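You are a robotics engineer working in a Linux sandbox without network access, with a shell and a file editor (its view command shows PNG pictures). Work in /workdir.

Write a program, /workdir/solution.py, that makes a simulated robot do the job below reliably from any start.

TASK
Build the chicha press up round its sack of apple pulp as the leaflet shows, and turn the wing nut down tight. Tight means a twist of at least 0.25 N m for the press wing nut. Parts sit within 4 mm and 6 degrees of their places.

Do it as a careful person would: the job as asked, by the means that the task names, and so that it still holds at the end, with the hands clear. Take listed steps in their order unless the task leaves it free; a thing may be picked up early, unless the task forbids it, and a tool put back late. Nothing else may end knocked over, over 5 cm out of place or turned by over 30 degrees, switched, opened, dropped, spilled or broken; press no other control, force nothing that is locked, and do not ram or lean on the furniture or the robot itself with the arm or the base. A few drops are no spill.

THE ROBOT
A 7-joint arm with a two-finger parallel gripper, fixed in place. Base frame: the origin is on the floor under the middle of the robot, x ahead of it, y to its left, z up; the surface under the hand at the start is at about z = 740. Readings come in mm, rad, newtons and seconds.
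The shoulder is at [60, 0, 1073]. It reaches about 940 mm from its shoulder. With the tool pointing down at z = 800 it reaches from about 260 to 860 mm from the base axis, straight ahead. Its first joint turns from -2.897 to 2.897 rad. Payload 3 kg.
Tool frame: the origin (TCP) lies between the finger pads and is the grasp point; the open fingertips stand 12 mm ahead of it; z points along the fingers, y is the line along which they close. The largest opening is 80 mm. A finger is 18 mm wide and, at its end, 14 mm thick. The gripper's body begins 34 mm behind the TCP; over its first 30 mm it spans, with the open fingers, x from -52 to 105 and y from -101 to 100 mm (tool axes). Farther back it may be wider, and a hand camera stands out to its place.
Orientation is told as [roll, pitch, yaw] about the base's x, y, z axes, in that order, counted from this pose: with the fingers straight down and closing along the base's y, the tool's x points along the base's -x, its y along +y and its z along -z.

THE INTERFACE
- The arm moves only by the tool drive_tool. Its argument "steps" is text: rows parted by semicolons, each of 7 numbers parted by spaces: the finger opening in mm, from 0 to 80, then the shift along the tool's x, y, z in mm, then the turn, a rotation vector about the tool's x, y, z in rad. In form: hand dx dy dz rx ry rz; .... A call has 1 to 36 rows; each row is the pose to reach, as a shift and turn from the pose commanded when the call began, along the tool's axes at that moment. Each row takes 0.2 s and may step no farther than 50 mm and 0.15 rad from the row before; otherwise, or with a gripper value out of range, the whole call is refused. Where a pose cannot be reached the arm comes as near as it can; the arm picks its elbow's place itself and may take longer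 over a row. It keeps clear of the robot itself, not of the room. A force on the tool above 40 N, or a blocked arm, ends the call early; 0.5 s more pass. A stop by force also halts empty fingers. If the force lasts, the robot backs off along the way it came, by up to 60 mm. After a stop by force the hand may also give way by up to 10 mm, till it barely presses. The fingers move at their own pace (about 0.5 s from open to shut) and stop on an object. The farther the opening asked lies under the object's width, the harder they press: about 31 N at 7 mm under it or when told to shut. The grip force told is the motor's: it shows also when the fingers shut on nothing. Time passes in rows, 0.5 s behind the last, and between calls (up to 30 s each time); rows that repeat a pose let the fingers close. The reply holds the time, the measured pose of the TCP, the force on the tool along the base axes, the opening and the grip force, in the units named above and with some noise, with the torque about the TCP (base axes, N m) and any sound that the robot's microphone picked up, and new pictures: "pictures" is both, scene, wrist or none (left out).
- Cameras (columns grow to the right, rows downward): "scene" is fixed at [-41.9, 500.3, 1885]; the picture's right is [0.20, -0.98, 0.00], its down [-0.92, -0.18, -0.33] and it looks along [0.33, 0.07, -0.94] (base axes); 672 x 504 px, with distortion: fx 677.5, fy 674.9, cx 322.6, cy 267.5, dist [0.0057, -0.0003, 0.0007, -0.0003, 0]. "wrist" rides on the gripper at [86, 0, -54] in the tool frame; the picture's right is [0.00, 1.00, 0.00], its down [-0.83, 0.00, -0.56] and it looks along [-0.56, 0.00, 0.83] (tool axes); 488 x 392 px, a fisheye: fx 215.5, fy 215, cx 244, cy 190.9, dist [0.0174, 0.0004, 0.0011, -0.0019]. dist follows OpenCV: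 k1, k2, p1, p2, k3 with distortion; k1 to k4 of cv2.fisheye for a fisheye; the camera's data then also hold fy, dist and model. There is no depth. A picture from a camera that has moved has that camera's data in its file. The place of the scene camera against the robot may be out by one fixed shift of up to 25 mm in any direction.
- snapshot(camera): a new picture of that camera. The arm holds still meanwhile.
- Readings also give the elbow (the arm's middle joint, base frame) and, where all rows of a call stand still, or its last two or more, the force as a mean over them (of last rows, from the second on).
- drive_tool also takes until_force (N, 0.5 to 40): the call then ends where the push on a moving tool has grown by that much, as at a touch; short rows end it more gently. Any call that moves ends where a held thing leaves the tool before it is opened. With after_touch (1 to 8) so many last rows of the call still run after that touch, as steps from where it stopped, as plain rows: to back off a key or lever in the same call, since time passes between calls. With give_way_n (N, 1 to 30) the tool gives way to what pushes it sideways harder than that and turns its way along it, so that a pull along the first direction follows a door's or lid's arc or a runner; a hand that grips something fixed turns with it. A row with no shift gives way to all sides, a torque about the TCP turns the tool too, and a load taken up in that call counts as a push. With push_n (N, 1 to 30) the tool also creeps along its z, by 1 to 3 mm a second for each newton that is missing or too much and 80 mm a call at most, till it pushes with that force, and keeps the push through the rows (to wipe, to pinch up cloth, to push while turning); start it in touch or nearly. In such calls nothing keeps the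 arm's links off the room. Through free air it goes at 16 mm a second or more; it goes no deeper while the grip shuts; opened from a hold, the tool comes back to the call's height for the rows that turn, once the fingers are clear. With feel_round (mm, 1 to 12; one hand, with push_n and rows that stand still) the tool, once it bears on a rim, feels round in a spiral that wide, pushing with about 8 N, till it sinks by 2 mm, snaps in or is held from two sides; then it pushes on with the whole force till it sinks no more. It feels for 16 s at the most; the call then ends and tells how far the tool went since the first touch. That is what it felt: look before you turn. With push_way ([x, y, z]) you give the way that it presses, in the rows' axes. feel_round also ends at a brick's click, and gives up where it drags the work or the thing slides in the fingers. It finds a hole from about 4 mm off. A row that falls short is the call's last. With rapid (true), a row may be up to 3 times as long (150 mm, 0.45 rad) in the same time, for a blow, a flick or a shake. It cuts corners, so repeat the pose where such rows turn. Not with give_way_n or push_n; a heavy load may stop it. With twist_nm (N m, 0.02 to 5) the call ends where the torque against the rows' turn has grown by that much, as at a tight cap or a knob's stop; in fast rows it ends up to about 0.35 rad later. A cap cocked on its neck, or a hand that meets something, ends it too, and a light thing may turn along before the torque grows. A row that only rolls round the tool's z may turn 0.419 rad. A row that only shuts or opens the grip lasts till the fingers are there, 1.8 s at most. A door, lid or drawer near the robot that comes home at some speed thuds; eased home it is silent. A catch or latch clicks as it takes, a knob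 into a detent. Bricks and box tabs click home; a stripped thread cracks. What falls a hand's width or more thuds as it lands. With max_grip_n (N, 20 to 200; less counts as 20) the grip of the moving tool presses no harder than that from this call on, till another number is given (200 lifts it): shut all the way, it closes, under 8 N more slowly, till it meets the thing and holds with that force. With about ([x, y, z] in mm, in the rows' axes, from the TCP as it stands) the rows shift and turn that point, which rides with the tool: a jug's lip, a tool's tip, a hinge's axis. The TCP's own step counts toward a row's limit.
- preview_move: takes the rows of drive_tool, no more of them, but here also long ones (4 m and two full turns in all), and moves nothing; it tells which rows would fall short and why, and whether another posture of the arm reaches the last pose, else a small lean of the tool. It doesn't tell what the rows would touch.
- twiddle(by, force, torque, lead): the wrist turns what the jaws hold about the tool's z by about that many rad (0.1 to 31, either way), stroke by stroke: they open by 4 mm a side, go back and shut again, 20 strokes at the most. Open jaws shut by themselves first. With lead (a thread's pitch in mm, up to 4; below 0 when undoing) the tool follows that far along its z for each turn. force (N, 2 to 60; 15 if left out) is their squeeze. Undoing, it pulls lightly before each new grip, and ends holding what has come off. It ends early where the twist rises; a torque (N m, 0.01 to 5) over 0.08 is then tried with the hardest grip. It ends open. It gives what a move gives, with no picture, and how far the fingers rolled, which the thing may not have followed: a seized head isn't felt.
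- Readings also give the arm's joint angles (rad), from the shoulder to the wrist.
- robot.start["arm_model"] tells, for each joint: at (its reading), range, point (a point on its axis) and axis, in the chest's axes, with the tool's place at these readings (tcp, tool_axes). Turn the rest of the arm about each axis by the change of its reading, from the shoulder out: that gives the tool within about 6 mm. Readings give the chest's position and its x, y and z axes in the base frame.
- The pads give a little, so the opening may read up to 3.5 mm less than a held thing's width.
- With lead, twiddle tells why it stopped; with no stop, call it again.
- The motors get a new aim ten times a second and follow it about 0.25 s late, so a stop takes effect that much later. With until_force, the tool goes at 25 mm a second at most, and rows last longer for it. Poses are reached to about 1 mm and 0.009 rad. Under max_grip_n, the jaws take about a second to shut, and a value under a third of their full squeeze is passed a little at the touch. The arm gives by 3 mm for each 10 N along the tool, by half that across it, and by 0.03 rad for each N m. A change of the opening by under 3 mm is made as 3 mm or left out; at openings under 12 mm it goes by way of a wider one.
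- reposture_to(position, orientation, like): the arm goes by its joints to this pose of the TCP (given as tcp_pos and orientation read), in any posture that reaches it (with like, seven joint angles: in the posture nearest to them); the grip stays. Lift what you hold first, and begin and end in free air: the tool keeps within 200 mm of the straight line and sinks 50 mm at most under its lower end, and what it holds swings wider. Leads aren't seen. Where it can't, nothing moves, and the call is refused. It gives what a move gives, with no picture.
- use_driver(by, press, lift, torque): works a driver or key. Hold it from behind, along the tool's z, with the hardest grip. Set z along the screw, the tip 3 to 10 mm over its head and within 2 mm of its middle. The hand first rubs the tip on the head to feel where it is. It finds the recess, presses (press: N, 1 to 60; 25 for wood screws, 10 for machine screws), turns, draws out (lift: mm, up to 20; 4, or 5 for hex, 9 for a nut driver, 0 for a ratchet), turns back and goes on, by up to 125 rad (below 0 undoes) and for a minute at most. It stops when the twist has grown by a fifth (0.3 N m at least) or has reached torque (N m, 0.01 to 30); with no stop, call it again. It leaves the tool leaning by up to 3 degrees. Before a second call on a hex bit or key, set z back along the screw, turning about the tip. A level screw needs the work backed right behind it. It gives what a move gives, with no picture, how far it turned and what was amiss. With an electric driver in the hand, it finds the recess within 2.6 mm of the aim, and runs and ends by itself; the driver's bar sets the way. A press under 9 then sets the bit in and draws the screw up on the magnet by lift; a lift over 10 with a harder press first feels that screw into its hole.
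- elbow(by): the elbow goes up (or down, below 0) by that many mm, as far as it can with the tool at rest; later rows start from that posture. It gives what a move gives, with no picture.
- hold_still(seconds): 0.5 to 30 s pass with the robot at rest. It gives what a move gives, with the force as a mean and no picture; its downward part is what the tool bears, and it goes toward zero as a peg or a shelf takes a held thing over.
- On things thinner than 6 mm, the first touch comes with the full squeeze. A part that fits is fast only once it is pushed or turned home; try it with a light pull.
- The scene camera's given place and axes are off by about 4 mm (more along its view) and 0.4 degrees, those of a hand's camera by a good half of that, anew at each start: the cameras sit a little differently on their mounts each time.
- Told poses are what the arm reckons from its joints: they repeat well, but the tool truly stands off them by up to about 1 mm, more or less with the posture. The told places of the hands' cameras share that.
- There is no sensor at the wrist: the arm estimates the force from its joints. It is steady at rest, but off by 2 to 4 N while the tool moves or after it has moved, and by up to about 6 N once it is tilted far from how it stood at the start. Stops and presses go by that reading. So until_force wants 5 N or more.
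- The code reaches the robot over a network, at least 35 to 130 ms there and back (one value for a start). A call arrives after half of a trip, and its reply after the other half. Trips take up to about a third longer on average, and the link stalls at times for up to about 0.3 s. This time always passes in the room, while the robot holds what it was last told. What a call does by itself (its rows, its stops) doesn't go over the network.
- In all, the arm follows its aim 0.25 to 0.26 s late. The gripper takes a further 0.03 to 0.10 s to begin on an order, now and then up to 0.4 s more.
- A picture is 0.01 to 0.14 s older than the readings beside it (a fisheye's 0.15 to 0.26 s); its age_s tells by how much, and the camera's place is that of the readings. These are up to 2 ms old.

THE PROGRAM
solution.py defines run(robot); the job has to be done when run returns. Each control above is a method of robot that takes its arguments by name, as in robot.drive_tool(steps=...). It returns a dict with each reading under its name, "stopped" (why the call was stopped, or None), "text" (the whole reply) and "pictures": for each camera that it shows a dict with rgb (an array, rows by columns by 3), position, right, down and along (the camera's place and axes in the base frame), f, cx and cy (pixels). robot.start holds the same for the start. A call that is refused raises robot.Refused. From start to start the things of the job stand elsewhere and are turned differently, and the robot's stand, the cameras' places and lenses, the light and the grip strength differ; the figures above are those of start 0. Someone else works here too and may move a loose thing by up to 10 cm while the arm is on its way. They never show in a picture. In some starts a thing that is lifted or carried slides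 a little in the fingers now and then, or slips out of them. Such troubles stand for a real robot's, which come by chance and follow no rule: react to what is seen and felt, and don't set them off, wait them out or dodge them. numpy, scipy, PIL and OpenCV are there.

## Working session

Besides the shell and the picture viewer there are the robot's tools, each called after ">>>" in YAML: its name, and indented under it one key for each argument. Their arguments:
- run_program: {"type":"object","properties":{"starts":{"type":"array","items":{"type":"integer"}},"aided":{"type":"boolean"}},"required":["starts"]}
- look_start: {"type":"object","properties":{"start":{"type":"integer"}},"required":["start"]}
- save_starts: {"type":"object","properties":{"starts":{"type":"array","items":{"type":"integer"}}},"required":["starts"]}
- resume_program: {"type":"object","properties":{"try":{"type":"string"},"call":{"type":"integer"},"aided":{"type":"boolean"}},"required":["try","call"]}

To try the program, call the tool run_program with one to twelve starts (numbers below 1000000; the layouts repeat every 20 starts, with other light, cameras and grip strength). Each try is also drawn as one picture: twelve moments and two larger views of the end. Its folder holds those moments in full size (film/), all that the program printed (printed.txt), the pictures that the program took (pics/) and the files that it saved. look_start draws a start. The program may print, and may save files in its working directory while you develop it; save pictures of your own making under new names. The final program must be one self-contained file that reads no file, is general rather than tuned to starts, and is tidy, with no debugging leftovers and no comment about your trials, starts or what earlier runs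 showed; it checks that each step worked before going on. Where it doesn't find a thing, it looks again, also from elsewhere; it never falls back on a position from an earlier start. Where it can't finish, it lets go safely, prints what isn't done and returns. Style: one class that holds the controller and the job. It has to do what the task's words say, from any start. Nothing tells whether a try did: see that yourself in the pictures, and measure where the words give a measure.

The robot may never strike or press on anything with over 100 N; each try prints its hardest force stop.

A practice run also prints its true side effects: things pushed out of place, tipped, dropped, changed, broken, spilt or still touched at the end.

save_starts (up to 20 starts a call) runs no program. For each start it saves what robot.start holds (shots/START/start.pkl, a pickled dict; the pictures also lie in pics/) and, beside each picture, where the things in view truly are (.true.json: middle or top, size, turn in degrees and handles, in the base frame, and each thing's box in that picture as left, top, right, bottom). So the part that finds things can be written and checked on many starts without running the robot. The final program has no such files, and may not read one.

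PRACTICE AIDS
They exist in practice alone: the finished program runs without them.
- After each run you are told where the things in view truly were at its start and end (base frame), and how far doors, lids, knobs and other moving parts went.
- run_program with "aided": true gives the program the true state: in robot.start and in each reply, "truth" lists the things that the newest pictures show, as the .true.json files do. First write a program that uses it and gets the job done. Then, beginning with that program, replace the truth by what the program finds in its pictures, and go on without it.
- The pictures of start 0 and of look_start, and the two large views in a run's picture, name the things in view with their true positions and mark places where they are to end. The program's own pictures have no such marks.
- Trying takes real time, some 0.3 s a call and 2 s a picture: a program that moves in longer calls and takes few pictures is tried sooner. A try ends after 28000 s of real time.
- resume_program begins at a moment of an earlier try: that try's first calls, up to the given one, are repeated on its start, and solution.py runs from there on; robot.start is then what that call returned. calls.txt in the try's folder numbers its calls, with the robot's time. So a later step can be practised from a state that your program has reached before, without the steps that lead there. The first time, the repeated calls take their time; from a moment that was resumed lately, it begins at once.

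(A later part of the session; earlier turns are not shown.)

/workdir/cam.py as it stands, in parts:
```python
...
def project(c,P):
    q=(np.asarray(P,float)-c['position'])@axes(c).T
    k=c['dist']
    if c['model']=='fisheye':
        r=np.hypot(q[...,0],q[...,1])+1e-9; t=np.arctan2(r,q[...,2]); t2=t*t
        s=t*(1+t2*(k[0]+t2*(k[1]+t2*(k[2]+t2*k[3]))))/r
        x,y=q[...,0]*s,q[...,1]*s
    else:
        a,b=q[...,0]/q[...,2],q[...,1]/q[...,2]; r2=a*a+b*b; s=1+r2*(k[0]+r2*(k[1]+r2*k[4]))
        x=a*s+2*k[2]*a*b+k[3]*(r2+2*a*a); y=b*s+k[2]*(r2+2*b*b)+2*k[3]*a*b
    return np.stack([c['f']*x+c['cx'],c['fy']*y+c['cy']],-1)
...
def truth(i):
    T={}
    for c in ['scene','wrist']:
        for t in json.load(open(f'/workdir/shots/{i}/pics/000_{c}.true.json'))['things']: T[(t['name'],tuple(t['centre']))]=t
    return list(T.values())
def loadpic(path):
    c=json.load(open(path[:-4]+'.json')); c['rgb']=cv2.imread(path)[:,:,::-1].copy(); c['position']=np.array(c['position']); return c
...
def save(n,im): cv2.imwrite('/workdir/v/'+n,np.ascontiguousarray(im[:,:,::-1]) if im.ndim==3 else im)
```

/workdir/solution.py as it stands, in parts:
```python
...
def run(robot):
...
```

View /workdir/v/a.png

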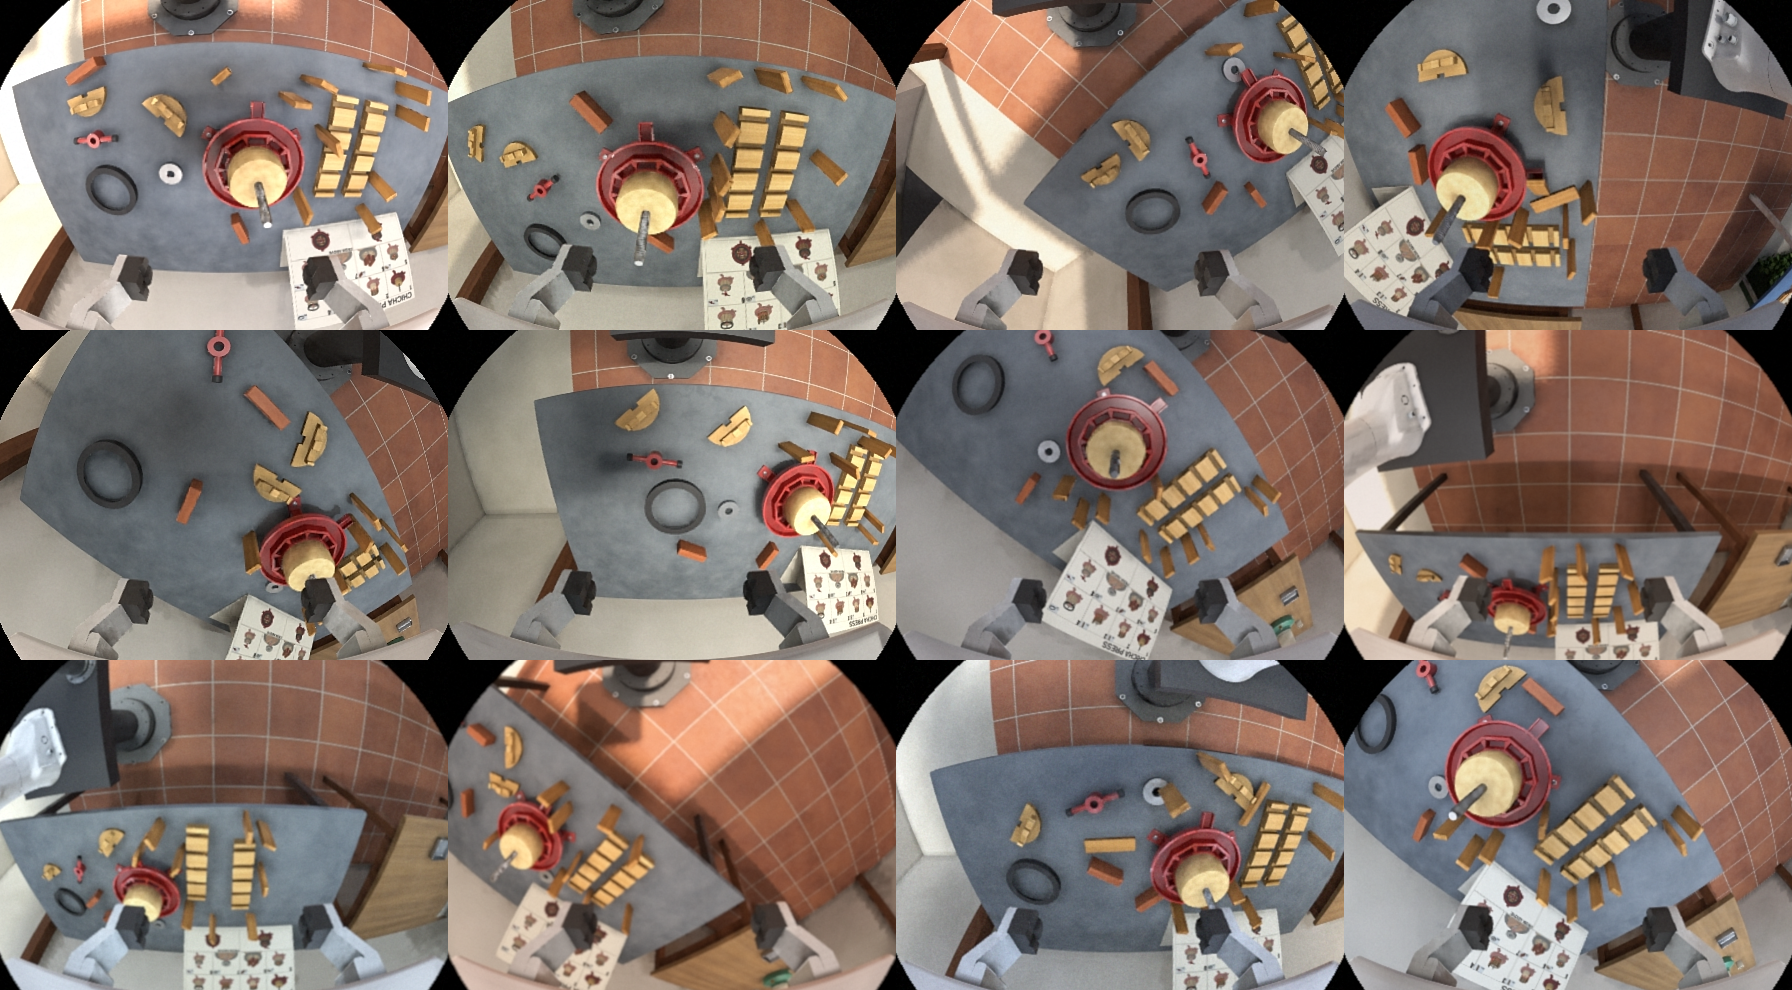

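```bash
cd /workdir; mkdir -p src; cat > src/00_head.py <<'E'
"""Builds the chicha press: staves, hoop, half plates, blocks, washer and wing nut.

Parts are found by fitting their shapes to the edges in the hand camera's pictures.
Every grasp and path is checked against those shapes before the arm takes it.
Units are mm, rad and N; a pose is a pair (rotation matrix, position).
"""
import itertools
from types import SimpleNamespace as Record

import cv2
import numpy as np
from scipy.spatial.transform import Rotation

X, Y, Z = np.eye(3)
DOWN = np.diag([-1.0, 1.0, -1.0])       # the tool's axes at orientation zero
TABLE = 740.0
TIP = 12.3                              # fingertips ahead of the TCP
NEUTRAL, WOOD, BROWN, RED = range(4)    # colour classes

# The press, from the table up; its x axis points along the spout.
POCKET_RADIUS, POCKET_FLOOR, POCKET_MOUTH = 63.5, 50.0, 70.5
SACK_TOP, SPINDLE_TOP = 126.0, 230.0
STAVE_LENGTH = 115.0
STAVE_TOPS = POCKET_FLOOR + STAVE_LENGTH

FLAT = (0, 1, 5)                        # freedoms: shift x, y, z, then turn x, y, z
FREE = (0, 1, 2, 3, 4, 5)


class Trouble(Exception):
    """A step did not go as it should."""


def turn(vector):
    return Rotation.from_rotvec(vector).as_matrix()


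def turn_vector(matrix):
    return Rotation.from_matrix(matrix).as_rotvec()


def unit(v):
    return v / (np.linalg.norm(v, axis=-1, keepdims=True) + 1e-9)


def heading(v):
    return np.arctan2(v[1], v[0])


def wrap(angle, low=-np.pi):
    return (angle - low) % (2 * np.pi) + low


def compose(a, b):
    return a[0] @ b[0], a[0] @ b[1] + a[1]


def inverse(a):
    return a[0].T, -a[0].T @ a[1]


def shifted(pose, by):
    return pose[0], pose[1] + by


def solid(low, high, radius=np.inf, bore=0.0, axes=np.eye(3), at=(0, 0, 0)):
    """A box, cut down to a cylinder or tube about its own z axis where radii are given."""
    return Record(low=np.array(low, float), high=np.array(high, float), radius=radius, bore=bore,
                  axes=axes, at=np.array(at, float))


def tube(radius, bottom, top, bore=0.0, **placing):
    return solid((-radius - 1, -radius - 1, bottom), (radius + 1, radius + 1, top), radius, bore, **placing)


def gap_to(s, points):
    """Distance of points from a solid, negative inside it."""
    p = (points - s.at) @ s.axes
    d = np.maximum(s.low - p, p - s.high)
    if np.isfinite(s.radius):
        r = np.hypot(p[..., 0], p[..., 1])
        ring = np.maximum(r - s.radius, s.bore - r if s.bore else -np.inf)
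        d = np.stack([np.maximum(ring, d[..., :2].max(-1)), d[..., 2]], -1)
    return np.linalg.norm(np.maximum(d, 0), axis=-1) + np.minimum(d.max(-1), 0)


def ray_to(s, origin, rays):
    """How far rays go till they meet a solid; infinite where they miss it."""
    o, d = (origin - s.at) @ s.axes, rays @ s.axes + 1e-9
    a, b = (s.low - o) / d, (s.high - o) / d
    enter, leave = np.minimum(a, b).max(-1), np.maximum(a, b).min(-1)
    if np.isfinite(s.radius):
        flat = (d[..., :2] ** 2).sum(-1)
        nearest = -(d[..., :2] @ o[:2]) / flat
        miss = o[:2] @ o[:2] - nearest ** 2 * flat
        half = np.sqrt(np.maximum(s.radius ** 2 - miss, 0) / flat)
        enter, leave = np.maximum(enter, nearest - half), np.minimum(leave, nearest + half)
        half = np.sqrt(np.maximum(s.bore ** 2 - miss, 0) / flat)
        enter = np.where(abs(enter - nearest) < half, nearest + half, enter)
    return np.where((enter < leave) & (enter > 0), enter, np.inf)


def between(a, b, step):
    """The middles of equal pieces of a line, each about a step long."""
    a, b = np.asarray(a, float), np.asarray(b, float)
    n = max(1, int(round(np.linalg.norm(b - a) / step)))
    return a + np.multiply.outer((np.arange(n) + 0.5) / n, b - a)


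def line(a, b, face, other, step, smooth=0.0):
    """Edge samples, each as point, tangent, the normals of both faces, and a flag for rounds."""
    tangent = unit(np.subtract(b, a, dtype=float))
    return [np.r_[p, tangent, face, other, smooth] for p in between(a, b, step)]


def outline(s, step):
    """Edge samples and surface samples (point, normal) of one solid, in its part's frame."""
    edges, skin, ends = [], [], ((s.low, -1), (s.high, 1))
    for i, j, k in ((0, 1, 2), (1, 2, 0), (2, 0, 1)):
        u, v, w = np.eye(3)[[i, j, k]]
        for (first, a), (second, b) in itertools.product(ends, ends):
            corner = first[j] * v + second[k] * w
            edges += line(corner + s.low[i] * u, corner + s.high[i] * u, a * v, b * w, step)
        for (end, a), p, q in itertools.product(ends, between(s.low[j] * v, s.high[j] * v, 7),
                                                between(s.low[k] * w, s.high[k] * w, 7)):
            skin.append(np.r_[end[i] * u + p + q, a * u])
    for radius, side in ((s.radius, 1), (s.bore, -1)):
        if not 0 < radius < np.inf:
            continue
        count = max(12, int(2 * np.pi * radius / step))
        left, right = turn(np.pi / count * Z), turn(-np.pi / count * Z)
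        for out in turn(np.outer(np.arange(count) * 2 * np.pi / count, Z)) @ X:
            for end, a in ends:
                edges.append(np.r_[radius * out + end[2] * Z, np.cross(Z, out), side * out, a * Z, 0])
            foot, top = radius * out + s.low[2] * Z, radius * out + s.high[2] * Z
            skin += [np.r_[p, side * out] for p in between(foot, top, 7)]
            if side > 0 and s.high[2] - s.low[2] > radius:
                edges += line(foot, top, left @ out, right @ out, step, 1.0)
    edges, skin = np.array(edges), np.array(skin)
    for rows, vectors in ((edges, 4), (skin, 2)):
        rows[:, :3 * vectors] = (rows[:, :3 * vectors].reshape(-1, 3) @ s.axes.T).reshape(len(rows), -1)
        rows[:, :3] += s.at
    return edges[abs(gap_to(s, edges[:, :3])) < 0.05], skin[abs(gap_to(s, skin[:, :3])) < 0.05]


def shape(solids, colour, step, period=np.pi, rests=(np.eye(3),), lines=(), unseen=()):
    """A kind of thing: its solids, its visible edges and surface, and the ways it lies on a table."""
    def outside(points):
        return np.min([gap_to(s, points) for s in solids], 0) > 0.1
    edges, skin = (np.vstack(rows) for rows in zip(*(outline(s, step) for s in solids)))
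    points, tangents = edges[:, :3], edges[:, 3:6]
    first, second = edges[:, 6:9], edges[:, 9:12]
    edges = edges[outside(points + 0.5 * first - 0.2 * second) & outside(points + 0.5 * second - 0.2 * first)
                  | (edges[:, 12] > 0) & outside(points + 0.3 * (first + second))]
    skin = skin[outside(skin[:, :3] + 0.5 * skin[:, 3:])]
    cloud = np.vstack([edges[edges[:, 12] == 0, :3], skin[:, :3]] + [outline(s, 8)[1][:, :3] for s in unseen])
    edges = np.vstack([edges, *lines])
    shuffle = np.random.default_rng(0).permutation
    return Record(solids=list(solids), bulk=[*solids, *unseen], edges=shuffle(edges), skin=shuffle(skin), cloud=cloud,
                  colour=colour, period=period, rests=rests, size=np.linalg.norm(cloud, axis=1).max())


def press_shape():
    lines = []
    for k in range(10):
        rows = line((76.3, -22, POCKET_MOUTH), (76.3, 22, POCKET_MOUTH), X, Z, 9)
        rows += line((71.2, -16, POCKET_MOUTH), (71.2, 16, POCKET_MOUTH), -X, Z, 8)
        rows += line((76.3, -22, POCKET_FLOOR), (76.3, 22, POCKET_FLOOR), X, X, 11)
        for side in (-1, 1):
            rows += line((60, 17.8 * side, POCKET_MOUTH), (70, 17.8 * side, POCKET_MOUTH), -side * Y, Z, 5)
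        rows = np.array(rows)
        rows[:, :12] = (rows[:, :12].reshape(-1, 3) @ turn(k * np.pi / 5 * Z).T).reshape(-1, 12)
        lines.append(rows)
    feet = [solid((90, -15, 0), (124, 15, 6), axes=turn(a * Z)) for a in np.radians([60, 180, 300])]
    solids = [tube(105, 42, 67.5, bore=101), tube(101.5, 42, POCKET_FLOOR), tube(51, 70, SACK_TOP),
              tube(7.9, SACK_TOP, SPINDLE_TOP), solid((104, -12, 42), (135, 12, 50)), *feet]
    return shape(solids, RED, 9, 2 * np.pi, lines=lines,
                 unseen=[tube(54.5, 70, SACK_TOP - 6), tube(78, POCKET_FLOOR, POCKET_MOUTH - 1, bore=73), tube(98, 0, 42)])


def leaflet_shape():
    lean = turn(np.radians(-25) * Y)
    lines = [line(lean @ (0, y0, z0), lean @ (0, y1, z1), lean @ X, lean @ X, 20) for y0, z0, y1, z1 in ()]
    return shape([solid((-1, -210, 0), (0, 210, 297), axes=lean)], None, 14, 2 * np.pi, lines=lines,
                 unseen=[solid((-170, -210, 0), (-10, 210, 4))])


def shapes():
    """All kinds of things. Origins lie in the middle of a part's foot, or in a box's middle."""
    along_x, on_x, on_y = turn(np.pi / 2 * Y), turn(np.pi / 2 * X), turn(np.pi / 2 * Y)
    wings = dict(axes=along_x, at=(0, 0, 14))
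    plate = [solid((-56, 0.5, 0), (-8.8, 56, 12), 55.5), solid((8.8, 0.5, 0), (56, 56, 12), 55.5),
             solid((-8.8, 9, 0), (8.8, 56, 12), 55.5), solid((-40, 21, 12), (40, 35, 23)),
             solid((-9, 21, 23), (9, 35, 31)), solid((-40, 21, 23), (-33, 35, 31)), solid((33, 21, 23), (40, 35, 31))]
    rack = [solid((-130, -29, 0), (130, 29, 8))] + [
        solid((max(x - 20.5, -130), -29, 8), (min(x + 20.5, 130), 29, 24)) for x in range(-135, 136, 54)]
    return dict(
        press=press_shape(),
        leaflet=leaflet_shape(),
        rack=shape(rack, WOOD, 14),
        stave=shape([solid((-16, -5.5, -57.5), (16, 5.5, 57.5))], WOOD, 6, rests=(np.eye(3), on_x, on_y)),
        block=shape([solid((-11, -42, -22.5), (11, 42, 22.5))], BROWN, 6, rests=(np.eye(3), on_y, on_x)),
        plate=shape(plate, WOOD, 5, 2 * np.pi),
        hoop=shape([tube(77.5, 0, 19, bore=59.5)], NEUTRAL, 7, None),
        washer=shape([tube(28, 0, 12, bore=9.5)], NEUTRAL, 4, None),
        nut=shape([tube(18, 0, 28, bore=8.3), tube(6.5, -48, -17, **wings), tube(6.5, 17, 48, **wings),
                   tube(8.5, -61, -48, **wings), tube(8.5, 48, 61, **wings)], RED, 4))


def hand_solids(opening):
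    """The gripper with its camera and flange, in the tool's frame; the fingers come first."""
    solids = []
    for top, end, width, thickness in ((-4, TIP, 9, 14.5), (-18, -4, 10, 21), (-34, -18, 10.5, 27)):
        solids += [solid((-width, opening / 2, top), (width, opening / 2 + thickness, end)),
                   solid((-width, -opening / 2 - thickness, top), (width, -opening / 2, end))]
    return solids + [solid((-18, -101, -72), (18, 101, -34)), solid((-24, -104, -105), (24, 104, -72)),
                     solid((-52, -16, -100), (-18, 16, -45)), solid((18, -5, -125), (45, 5, -85)),
                     solid((45, -5, -110), (70, 5, -72)), solid((68, -12, -92), (112, 12, -49)),
                     tube(47, -265, -100), solid((0, -90, -160), (60, 0, -103))]


class PressBuilder:
    """The arm's controller, its eyes, and the job."""

E
cat > src/20_vision.py <<'E'
    # ------------------------------------------------------------------ pictures

    def make_view(self, picture, tool=None):
        """A picture made ready for fitting: colour classes and the directions of its edges."""
        left, _, right = np.linalg.svd(np.array([picture['right'], picture['down'], picture['along']], float))
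        rgb = np.asarray(picture['rgb'], np.uint8)
        view = Record(told=(left @ right, np.array(picture['position'], float)), rgb=rgb, tool=tool, held=self.held,
                      focal=np.array([picture['f'], picture.get('fy', picture['f'])]), opening=self.opening,
                      centre=np.array([picture['cx'], picture['cy']]), dist=np.array(picture.get('dist', [0] * 5)),
                      fisheye=picture.get('model') == 'fisheye')
        soft = np.log(cv2.GaussianBlur(rgb.astype(np.float32), (0, 0), 0.7) + 12)
        dx, dy = (cv2.Sobel(soft, cv2.CV_32F, *d, scale=0.125) for d in ((1, 0), (0, 1)))
        tensor = cv2.GaussianBlur(np.dstack([(dx * dx - dy * dy).sum(2), 2 * (dx * dy).sum(2),
                                             (dx * dx + dy * dy).sum(2)]), (0, 0), 0.8)
        view.flow = (127 * tensor[..., :2] / (tensor[..., 2:] + 0.035 ** 2)).astype(np.int8)
        self.update_view(view)
        return view

    def update_view(self, view):
        """Applies the camera's calibration and white balance, and masks the hand."""
        view.axes, view.position = view.told
        if view.tool is not None:
            view.position = view.position + self.mount[:3] @ view.axes
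            view.axes = turn(self.mount[3:]).T @ view.axes
        tint = self.tints(view) - self.white
        chroma = tint.sum(2)
        hue = tint[..., 1] / np.maximum(chroma, 1e-3)
        view.colours = (np.select([hue > 0.5, hue > 0.2], [WOOD, BROWN], RED) * (chroma > 0.27)).astype(np.uint8)
        view.blind = np.zeros(chroma.shape, np.uint8)
        if view.tool is not None:
            rows, columns = np.indices(chroma.shape)
            view.blind[np.hypot(columns - view.centre[0], rows - view.centre[1]) > 236] = 1
            for s in hand_solids(view.opening)[:6]:
                corners = np.array(list(itertools.product(*zip(s.low - 0.5, s.high + 0.5))))
                pixels = self.project(view, corners @ view.tool[0].T + view.tool[1])
                cv2.fillConvexPoly(view.blind, cv2.convexHull(np.rint(pixels).astype(np.int32)), 1)
            body = np.c_[np.full(15, 19.0), np.linspace(-101, 101, 15), np.full(15, -32.0)]
            rim = np.vstack([self.project(view, body @ view.tool[0].T + view.tool[1]), [[600, 500], [-100, 500]]])
            cv2.fillPoly(view.blind, [np.rint(rim).astype(np.int32)], 1)
        view.blind[:2] = view.blind[-2:] = view.blind[:, :2] = view.blind[:, -2:] = 1

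    @staticmethod
    def tints(view):
        """Log ratios of red to green and of green to blue."""
        return -np.diff(np.log(cv2.GaussianBlur(view.rgb.astype(np.float32), (0, 0), 0.8) + 4), axis=2)

    @staticmethod
    def project(view, points):
        q = (points - view.position) @ view.axes.T
        k = view.dist
        if view.fisheye:
            r = np.hypot(q[..., 0], q[..., 1]) + 1e-9
            angle = np.arctan2(r, q[..., 2])
            square = np.minimum(angle * angle, 2.5)
            scale = angle * (1 + square * (k[0] + square * (k[1] + square * (k[2] + square * k[3])))) / r
        else:
            scale = 1 / np.maximum(q[..., 2], 1.0)
            scale = scale * (1 + k[0] * (q[..., 0] ** 2 + q[..., 1] ** 2) * scale ** 2)
        return q[..., :2] * scale[..., None] * view.focal + view.centre

    @staticmethod
    def pixel_index(view, pixels):
        height, width = view.blind.shape
        return (np.clip(pixels[..., 1] + 0.5, 0, height - 1).astype(int),
                np.clip(pixels[..., 0] + 0.5, 0, width - 1).astype(int))

    def hidden(self, view, points, things):
        """Which points lie behind any of these things."""
        rays = points - view.position
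        distances = np.linalg.norm(rays, axis=-1)
        rays /= distances[..., None]
        covered = np.zeros(distances.shape, bool)
        for thing in things:
            axes, origin = thing.pose
            if view.held is not None and view.held.part is thing:
                axes, origin = compose(view.tool, view.held.pose)
            offset = origin - view.position
            near = ~covered & (offset @ offset - (rays @ offset) ** 2 < thing.shape.size ** 2)
            if near.any():
                local = rays[near] @ axes
                hits = np.min([ray_to(s, -offset @ axes, local) for s in thing.shape.bulk], 0)
                covered[near] = hits < distances[near] - 1.5
        return covered

    def nearest_views(self, views, point, count):
        """The views that show a point best."""
        shown = [v for v in views if not v.blind[self.pixel_index(v, self.project(v, point))]]
        return sorted(shown, key=lambda v: np.linalg.norm(v.position - point))[:count]

    def colour_share(self, views, points, colour, things=(), reach=520):
        """For each point, the share of the views in which it has this colour."""
        votes, weights = np.zeros(points.shape[:-1]), np.zeros(points.shape[:-1])
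        for view in views:
            index = self.pixel_index(view, self.project(view, points))
            weight = (view.blind[index] == 0) * np.clip(3 - 3 * np.linalg.norm(points - view.position, axis=-1) / reach, 0, 1)
            if things:
                weight[weight > 0] *= ~self.hidden(view, points[weight > 0], things)
            votes += weight * (view.colours[index] == colour)
            weights += weight
        return votes / np.maximum(weights, 0.5)

    # ------------------------------------------------------------------ fitting shapes

    def edge_samples(self, view, edges, axes, origins):
        """Where edges show for one pose or many: points, pixels, unit normals and weights."""
        eye = np.einsum('...ij,...i->...j', axes, view.position - origins)
        first, second = (eye @ n.T > (n * edges[:, :3]).sum(1) for n in (edges[:, 6:9], edges[:, 9:12]))
        weights = np.where(first ^ second, 1.0, 0.5 * (first & (edges[:, 12] == 0)))
        back = np.swapaxes(axes, -1, -2)
        points = edges[:, :3] @ back + origins[..., None, :]
        pixels = self.project(view, points)
        along = self.project(view, points + edges[:, 3:6] @ back) - pixels
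        length = np.hypot(along[..., 0], along[..., 1]) + 1e-9
        scale = view.focal[0] / np.linalg.norm(origins - view.position, axis=-1)[..., None]
        weights = weights * np.minimum(length / scale, 1) * (view.blind[self.pixel_index(view, pixels)] == 0)
        return points, pixels, along[..., ::-1] * [-1, 1] / length[..., None], weights

    def edge_match(self, view, pixels, normals):
        """1 where the picture has an edge across the normal, -1 where it has one along it."""
        flow = view.flow[self.pixel_index(view, pixels)]
        u, v = normals[..., 0], normals[..., 1]
        return (flow[..., 0] * (u * u - v * v) + flow[..., 1] * (2 * u * v)) / 127

    def rate_poses(self, kind, axes, origins, views, samples=60):
        """How well each of many poses matches the edges in the views."""
        edges = self.shapes[kind].edges
        edges = edges[edges[:, 12] == 0][:samples]
        scores = np.zeros(len(origins))
        for start in range(0, len(origins), 1500):
            batch = slice(start, start + 1500)
            total, weight = 0.0, 0.15 * len(edges)
            for view in views:
                distance = np.linalg.norm(origins[batch] - view.position, axis=1)
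                if distance.min() < 560:
                    _, pixels, normals, weights = self.edge_samples(view, edges, axes[batch], origins[batch])
                    weights *= np.clip((560 - distance) / 200, 0, 1)[:, None]
                    total = total + (weights * self.edge_match(view, pixels, normals)).sum(1)
                    weight = weight + weights.sum(1)
            scores[batch] = total / weight
        return scores

    def visible_edges(self, view, thing):
        points, pixels, normals, weights = self.edge_samples(view, thing.shape.edges, *thing.pose)
        seen = weights > 0.15
        seen[seen] = ~self.hidden(view, points[seen], [thing] + [t for t in self.things if t is not thing])
        return points[seen], pixels[seen], normals[seen], weights[seen]

    def match(self, thing, views):
        """How well a thing's edges and colour show where it is thought to be, and how much of it is in view."""
        total = weight = coloured = faces = 0.0
        skin = thing.shape.skin[:150]
        points, outward = skin[:, :3] @ thing.pose[0].T + thing.pose[1], skin[:, 3:] @ thing.pose[0].T
        for view in views:
            _, pixels, normals, weights = self.visible_edges(view, thing)
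            total += weights @ self.edge_match(view, pixels, normals)
            weight += weights.sum()
            index = self.pixel_index(view, self.project(view, points))
            facing = np.maximum((unit(view.position - points) * outward).sum(1), 0) * (view.blind[index] == 0)
            facing *= ~self.hidden(view, points, [thing] + [t for t in self.things if t is not thing])
            coloured += facing @ (view.colours[index] == thing.shape.colour)
            faces += facing.sum()
        return Record(edges=total / (weight + 2), colour=coloured / (faces + 1e-6), amount=weight)

    @staticmethod
    def find_edges(view, pixels, normals, reach):
        """The offset, in pixels along each normal, of the likeliest edge, and that edge's strength."""
        steps = np.arange(-reach - 1.5, reach + 1.6, 0.5)
        spots = pixels[:, None] + steps[:, None] * normals[:, None]
        image, side = view.rgb.astype(np.float32), (normals[:, ::-1] * [-1, 1])[:, None]
        profile = sum(cv2.remap(image, (spots + k * side).astype(np.float32), None, cv2.INTER_CUBIC,
                                borderMode=cv2.BORDER_REPLICATE) for k in (-1.2, 0, 1.2)) / 3
        slope = np.linalg.norm(profile[:, 2:] - profile[:, :-2], axis=2)
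        before, here, after = slope[:, :-2], slope[:, 1:-1], slope[:, 2:]
        contrast = here / (profile[:, 2:-2].mean(2) + 25) * (here >= before) * (here > after)
        merit = np.sqrt(np.minimum(contrast, 0.5)) * np.exp(-(steps[2:-2] / reach) ** 2)
        best = np.arange(len(pixels)), merit.argmax(1)
        fine = 0.25 * (before - after)[best] / np.minimum((before - 2 * here + after)[best], -1e-6)
        return steps[2:-2][best[1]] + np.clip(fine, -0.3, 0.3), contrast[best]

    def edge_equations(self, view, thing, reach):
        """Linear equations for a thing's shift and turn, and for those of the camera on its mount."""
        points, pixels, normals, weights = self.visible_edges(view, thing)
        if not len(points):
            return np.zeros((0, 12)), np.zeros(0), np.zeros(0)
        offsets, contrast = self.find_edges(view, pixels, normals, reach)
        slope = np.stack([((self.project(view, points + 0.1 * e) - pixels) * normals).sum(1) for e in (X, Y, Z)], 1) * 10
        rows = np.hstack([slope, np.cross(points - thing.pose[1], slope),
                          -slope @ view.axes.T, -np.cross(points - view.position, slope) @ view.axes.T])
        return rows, offsets, weights * np.clip(contrast / 0.08 - 0.4, 0, 1)

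    def fit(self, thing, views, freedoms=FLAT, reaches=(4, 3, 2, 1.5, 1.5), frame=np.eye(3), slack=10.0):
        """Moves a thing onto its edges in the views; slack is how far it is likely to be off."""
        basis = np.kron(np.eye(2), frame)[:, freedoms]
        prior = np.diag((0.5 / (slack * np.array([1, 1, 1, 0.02, 0.02, 0.02])[list(freedoms)])) ** 2)
        moved = np.zeros(len(freedoms))
        for reach in reaches:
            rows, offsets, weights = map(np.concatenate, zip(*(self.edge_equations(v, thing, reach) for v in views)))
            rows, step = rows[:, :6] @ basis, np.zeros(len(freedoms))
            for _ in range(4):
                weighted = rows.T * (weights / (1 + ((offsets - rows @ step) * 3 / reach) ** 2))
                step = np.linalg.solve(weighted @ rows + prior, weighted @ offsets - prior @ moved)
            moved += step
            thing.pose = turn((basis @ step)[3:]) @ thing.pose[0], thing.pose[1] + (basis @ step)[:3]

    def calibrate(self, things, views, reaches):
        """Fits the hand camera's place on its mount, together with things that stand on the table."""
        size = 6 + 3 * len(things)
        prior = np.r_[(0.5 / np.array([2, 2, 4, 0.004, 0.004, 0.004])) ** 2, np.tile([0.01, 0.01, 10], len(things))]
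        for reach in reaches:
            equations = []
            for (k, thing), view in itertools.product(enumerate(things), views):
                if np.linalg.norm(view.position - thing.pose[1]) < 450:
                    rows, offsets, weights = self.edge_equations(view, thing, reach)
                    wide = np.zeros((len(rows), size))
                    wide[:, :6], wide[:, 6 + 3 * k:9 + 3 * k] = rows[:, 6:], rows[:, FLAT]
                    equations.append((wide, offsets, weights))
            rows, offsets, weights = map(np.concatenate, zip(*equations))
            step, pull = np.zeros(size), prior * np.r_[self.mount, np.zeros(size - 6)]
            for _ in range(5):
                weighted = rows.T * (weights / (1 + ((offsets - rows @ step) * 3 / reach) ** 2))
                step = np.linalg.solve(weighted @ rows + np.diag(prior), weighted @ offsets - pull)
            self.mount = self.mount + step[:6]
            for thing, (dx, dy, spin) in zip(things, step[6:].reshape(-1, 3)):
                thing.pose = turn(spin * Z) @ thing.pose[0], thing.pose[1] + (dx, dy, 0)
            for view in views:
                self.update_view(view)

    def thing(self, kind, pose):
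        return Record(kind=kind, shape=self.shapes[kind], pose=pose, placed=False)

    def balance_white(self, views, centre):
        """Takes the table's colour as neutral."""
        points = self.grid(centre, 250, 10) + TABLE * Z
        tints = np.vstack([self.tints(v)[self.pixel_index(v, self.project(v, points))][
            v.blind[self.pixel_index(v, self.project(v, points))] == 0] for v in views])
        self.white = np.median(tints[tints.sum(1) < np.percentile(tints.sum(1), 20) + 0.12], 0)
        for view in views:
            self.update_view(view)

    @staticmethod
    def grid(centre, radius, step):
        """Points at height zero that cover a disc."""
        ticks = np.arange(-(radius // step), radius // step + 1) * step
        offsets = np.array([(x, y, 0.0) for x in ticks for y in ticks if x * x + y * y <= radius * radius])
        return offsets + np.array([centre[0], centre[1], 0.0])

    def spot_press(self, view):
        """The likeliest place of the red pan with its sack in one view, and how well it fits."""
        cells = self.grid((0, 0), 950, 12) + TABLE * Z
        cells = cells[self.colour_share([view], cells + SACK_TOP * Z, WOOD, reach=1e4) > 0.5]
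        if not len(cells):
            return 0.0, None
        ring = turn(np.outer(np.arange(16) * np.pi / 8, Z)) @ X
        pan, sack, beyond = (self.colour_share([view], cells[:, None] + radius * ring + height * Z, colour, reach=1e4).mean(1)
                             for radius, height, colour in ((92, 62, RED), (36, SACK_TOP, WOOD), (118, 68, RED)))
        scores = (pan - beyond) * sack
        return scores.max(), cells[scores > scores.max() - 0.04].mean(0)

E
cat > build.sh <<'E'
cat src/*.py > ${1:-solution.py}
E
cat > off.py <<'E'
import subprocess,importlib,sys
subprocess.run(['bash','/workdir/build.sh','/workdir/sol_off.py'],cwd='/workdir')
import sol_off as S
from sol_off import *
import cam,pickle,glob,time
from cam import save
np.set_printoptions(precision=2,suppress=True,linewidth=170)
SH=S.shapes()
def blank():
    b=object.__new__(S.PressBuilder); b.shapes=SH; b.held=None; b.opening=80.; b.mount=np.zeros(6); b.white=np.array([-.04,-.05]); b.things=[]; b.views=[]; b.random=np.random.default_rng(0); return b
def tool_of(c):
    A=cam.axes(c); M=np.array([[0,1,0],[-.827,0,-.5623],[-.5623,0,.827]]); R=A.T@M
    return R,np.array(c['position'])-R@[85.8,0,-53.9]
def views_of(b,d): return [b.make_view(c,tool_of(c)) for c in (cam.loadpic(f) for f in sorted(glob.glob(f'/workdir/runs/{d}/pics/*wrist.png')))]
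def draw(b,v,things,box=None,k=2,blind=False,r=1):
    x,y,w,h=box or (0,0,v.rgb.shape[1],v.rgb.shape[0]); x=max(0,min(x,v.rgb.shape[1]-w)); y=max(0,min(y,v.rgb.shape[0]-h))
    im=v.rgb.copy()
    if blind: im[v.blind>0]//=2
    im=cv2.resize(im[y:y+h,x:x+w],None,fx=k,fy=k,interpolation=cv2.INTER_CUBIC); im=np.clip((im/255.)**.7*280,0,255).astype(np.uint8)
    for t in things:
        for u,w_ in b.visible_edges(v,t)[1]: cv2.circle(im,(int(((u-x+.5)*k-.5)*8),int(((w_-y+.5)*k-.5)*8)),int(8*r),(0,255,255),-1,cv2.LINE_AA,3)
    return im
def zoom(b,v,t,w=130,h=100,k=4):
    u=b.project(v,t.shape.cloud.mean(0)@t.pose[0].T+t.pose[1]).astype(int); return draw(b,v,[t],(u[0]-w//2,u[1]-h//2,w,h),k)
def sheet(ims,n,name='a.png'):
    ims=list(ims)+[ims[0]*0]*(-len(ims)%n); save(name,np.vstack([np.hstack(ims[k:k+n]) for k in range(0,len(ims),n)]))
KIND={'oak stave':'stave','press block':'block','half plate':'plate','iron hoop':'hoop','thrust washer':'washer','press wing nut':'nut'}
def true_things(b,T):
    out=[]
    for t in T:
        k=KIND.get(t['name'])
        if not k or t['tilt']: continue
        R=turn(np.radians(t['yaw'])*Z); c=np.array(t['centre'],float); z=t['foot_top_z'][0]
        c[2]=z+{'stave':57.5,'block':22.5}.get(k,0)
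        if k=='plate': c-=R@Y*28
        out.append(b.thing(k,(R,c)))
    return out
E
cat > t1.py <<'E'
from off import *
b=blank(); V=views_of(b,'005_start17')[1:]; W=views_of(b,'006_start17')[1:]
b.things=true_things(b,cam.truth(17)); P=b.thing('press',(turn(np.pi*Z),np.array([580,220,740.]))); b.things.append(P)
b.balance_white(V+W,P.pose[1]); print(b.white)
t=time.time(); T0=[x.pose[1].copy() for x in b.things]
b.calibrate([x for x in b.things if x.kind in('stave','block','press')],V+W[:4],(4,3,2,1.5,1.5)); print(time.time()-t,b.mount[:3],b.mount[3:]*1e3)
print([ (x.pose[1]-p)[:2].round(1).tolist() for x,p in zip(b.things,T0)])
for v in W: b.update_view(v)
N=b.thing('nut',(turn(1.67*Z),np.array([518,-201,740.]))); b.things.append(N)
g=lambda k:[x for x in b.things if x.kind==k]
pl=min(g('plate'),key=lambda x:x.pose[1][1]); H=g('hoop')[0]; Wa=g('washer')[0]
b.fit(N,W[6:13],reaches=(8,6,4,3,2,1.5)); b.fit(pl,[W[13],V[12]]); b.fit(H,W[4:6]); b.fit(Wa,[W[20]])
for x,vs in ((N,W[6:13]),(pl,[W[13]]),(H,W[4:6]),(Wa,[W[20]]),(P,W[:4])): print(x.kind,x.pose[1],b.match(x,vs))
ims=[zoom(b,W[6],N,260,200,2),zoom(b,W[12],N,208,160,2.5),zoom(b,W[7],N,208,160,2.5),zoom(b,W[13],pl,208,160,2.5)]
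pl.pose=(turn(np.radians(122)*Z),np.array([440,-184,740.])-turn(np.radians(122)*Z)@Y*28); b.fit(pl,W[14:20]); print(pl.pose[1]+pl.pose[0]@Y*28)
ims+=[zoom(b,W[17],pl,208,160,2.5),zoom(b,W[16],pl,208,160,2.5),zoom(b,W[5],H,260,200,2),zoom(b,W[20],Wa),zoom(b,W[21],P,260,200,2)]
ims+=[draw(b,W[0],[P],(140,0,208,160),2.5),draw(b,W[20],[P],(140,130,208,160),2.5,blind=True),draw(b,V[1],[P],(140,50,208,160),2.5)]
sheet(ims,3)
E
python3 t1.py
```

```text
[-0.02 -0.03]
2.6066744327545166 [-1.01  1.68 -7.29] [ 0.95 -2.81 -1.87]
[[0.9, 0.7], [0.7, 0.4], [0.2, 0.5], [0.4, 0.4], [0.8, 0.6], [0.4, 0.1], [0.5, 0.3], [0.5, 0.3], [-0.3, 2.3], [0.1, -0.1], [0.0, 0.0], [0.0, 0.0], [0.6, -0.3], [0.0, 0.0], [0.3, -0.8], [0.0, 0.0], [-0.1, 0.2]]
nut [ 517.12 -200.04  740.  ] namespace(edges=np.float64(0.15481908329725816), colour=np.float64(0.6216459376228196), amount=np.float64(606.10409381908))
plate [ 405.43 -243.22  740.  ] namespace(edges=np.float64(0.7545563393279956), colour=np.float64(0.9999999709444073), amount=np.float64(108.91098756293344))
hoop [ 683.03 -217.01  740.  ] namespace(edges=np.float64(0.7244605217679493), colour=np.float64(0.9866578780060813), amount=np.float64(251.77081892110897))
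washer [377.02 177.47 740.  ] namespace(edges=np.float64(0.8690733293358479), colour=np.float64(0.9999999735582303), amount=np.float64(64.0))
press [579.93 220.19 740.  ] namespace(edges=np.float64(0.7698230901969354), colour=np.float64(0.37803486187855817), amount=np.float64(929.0938211812409))
[ 441.58 -182.    740.  ]
```

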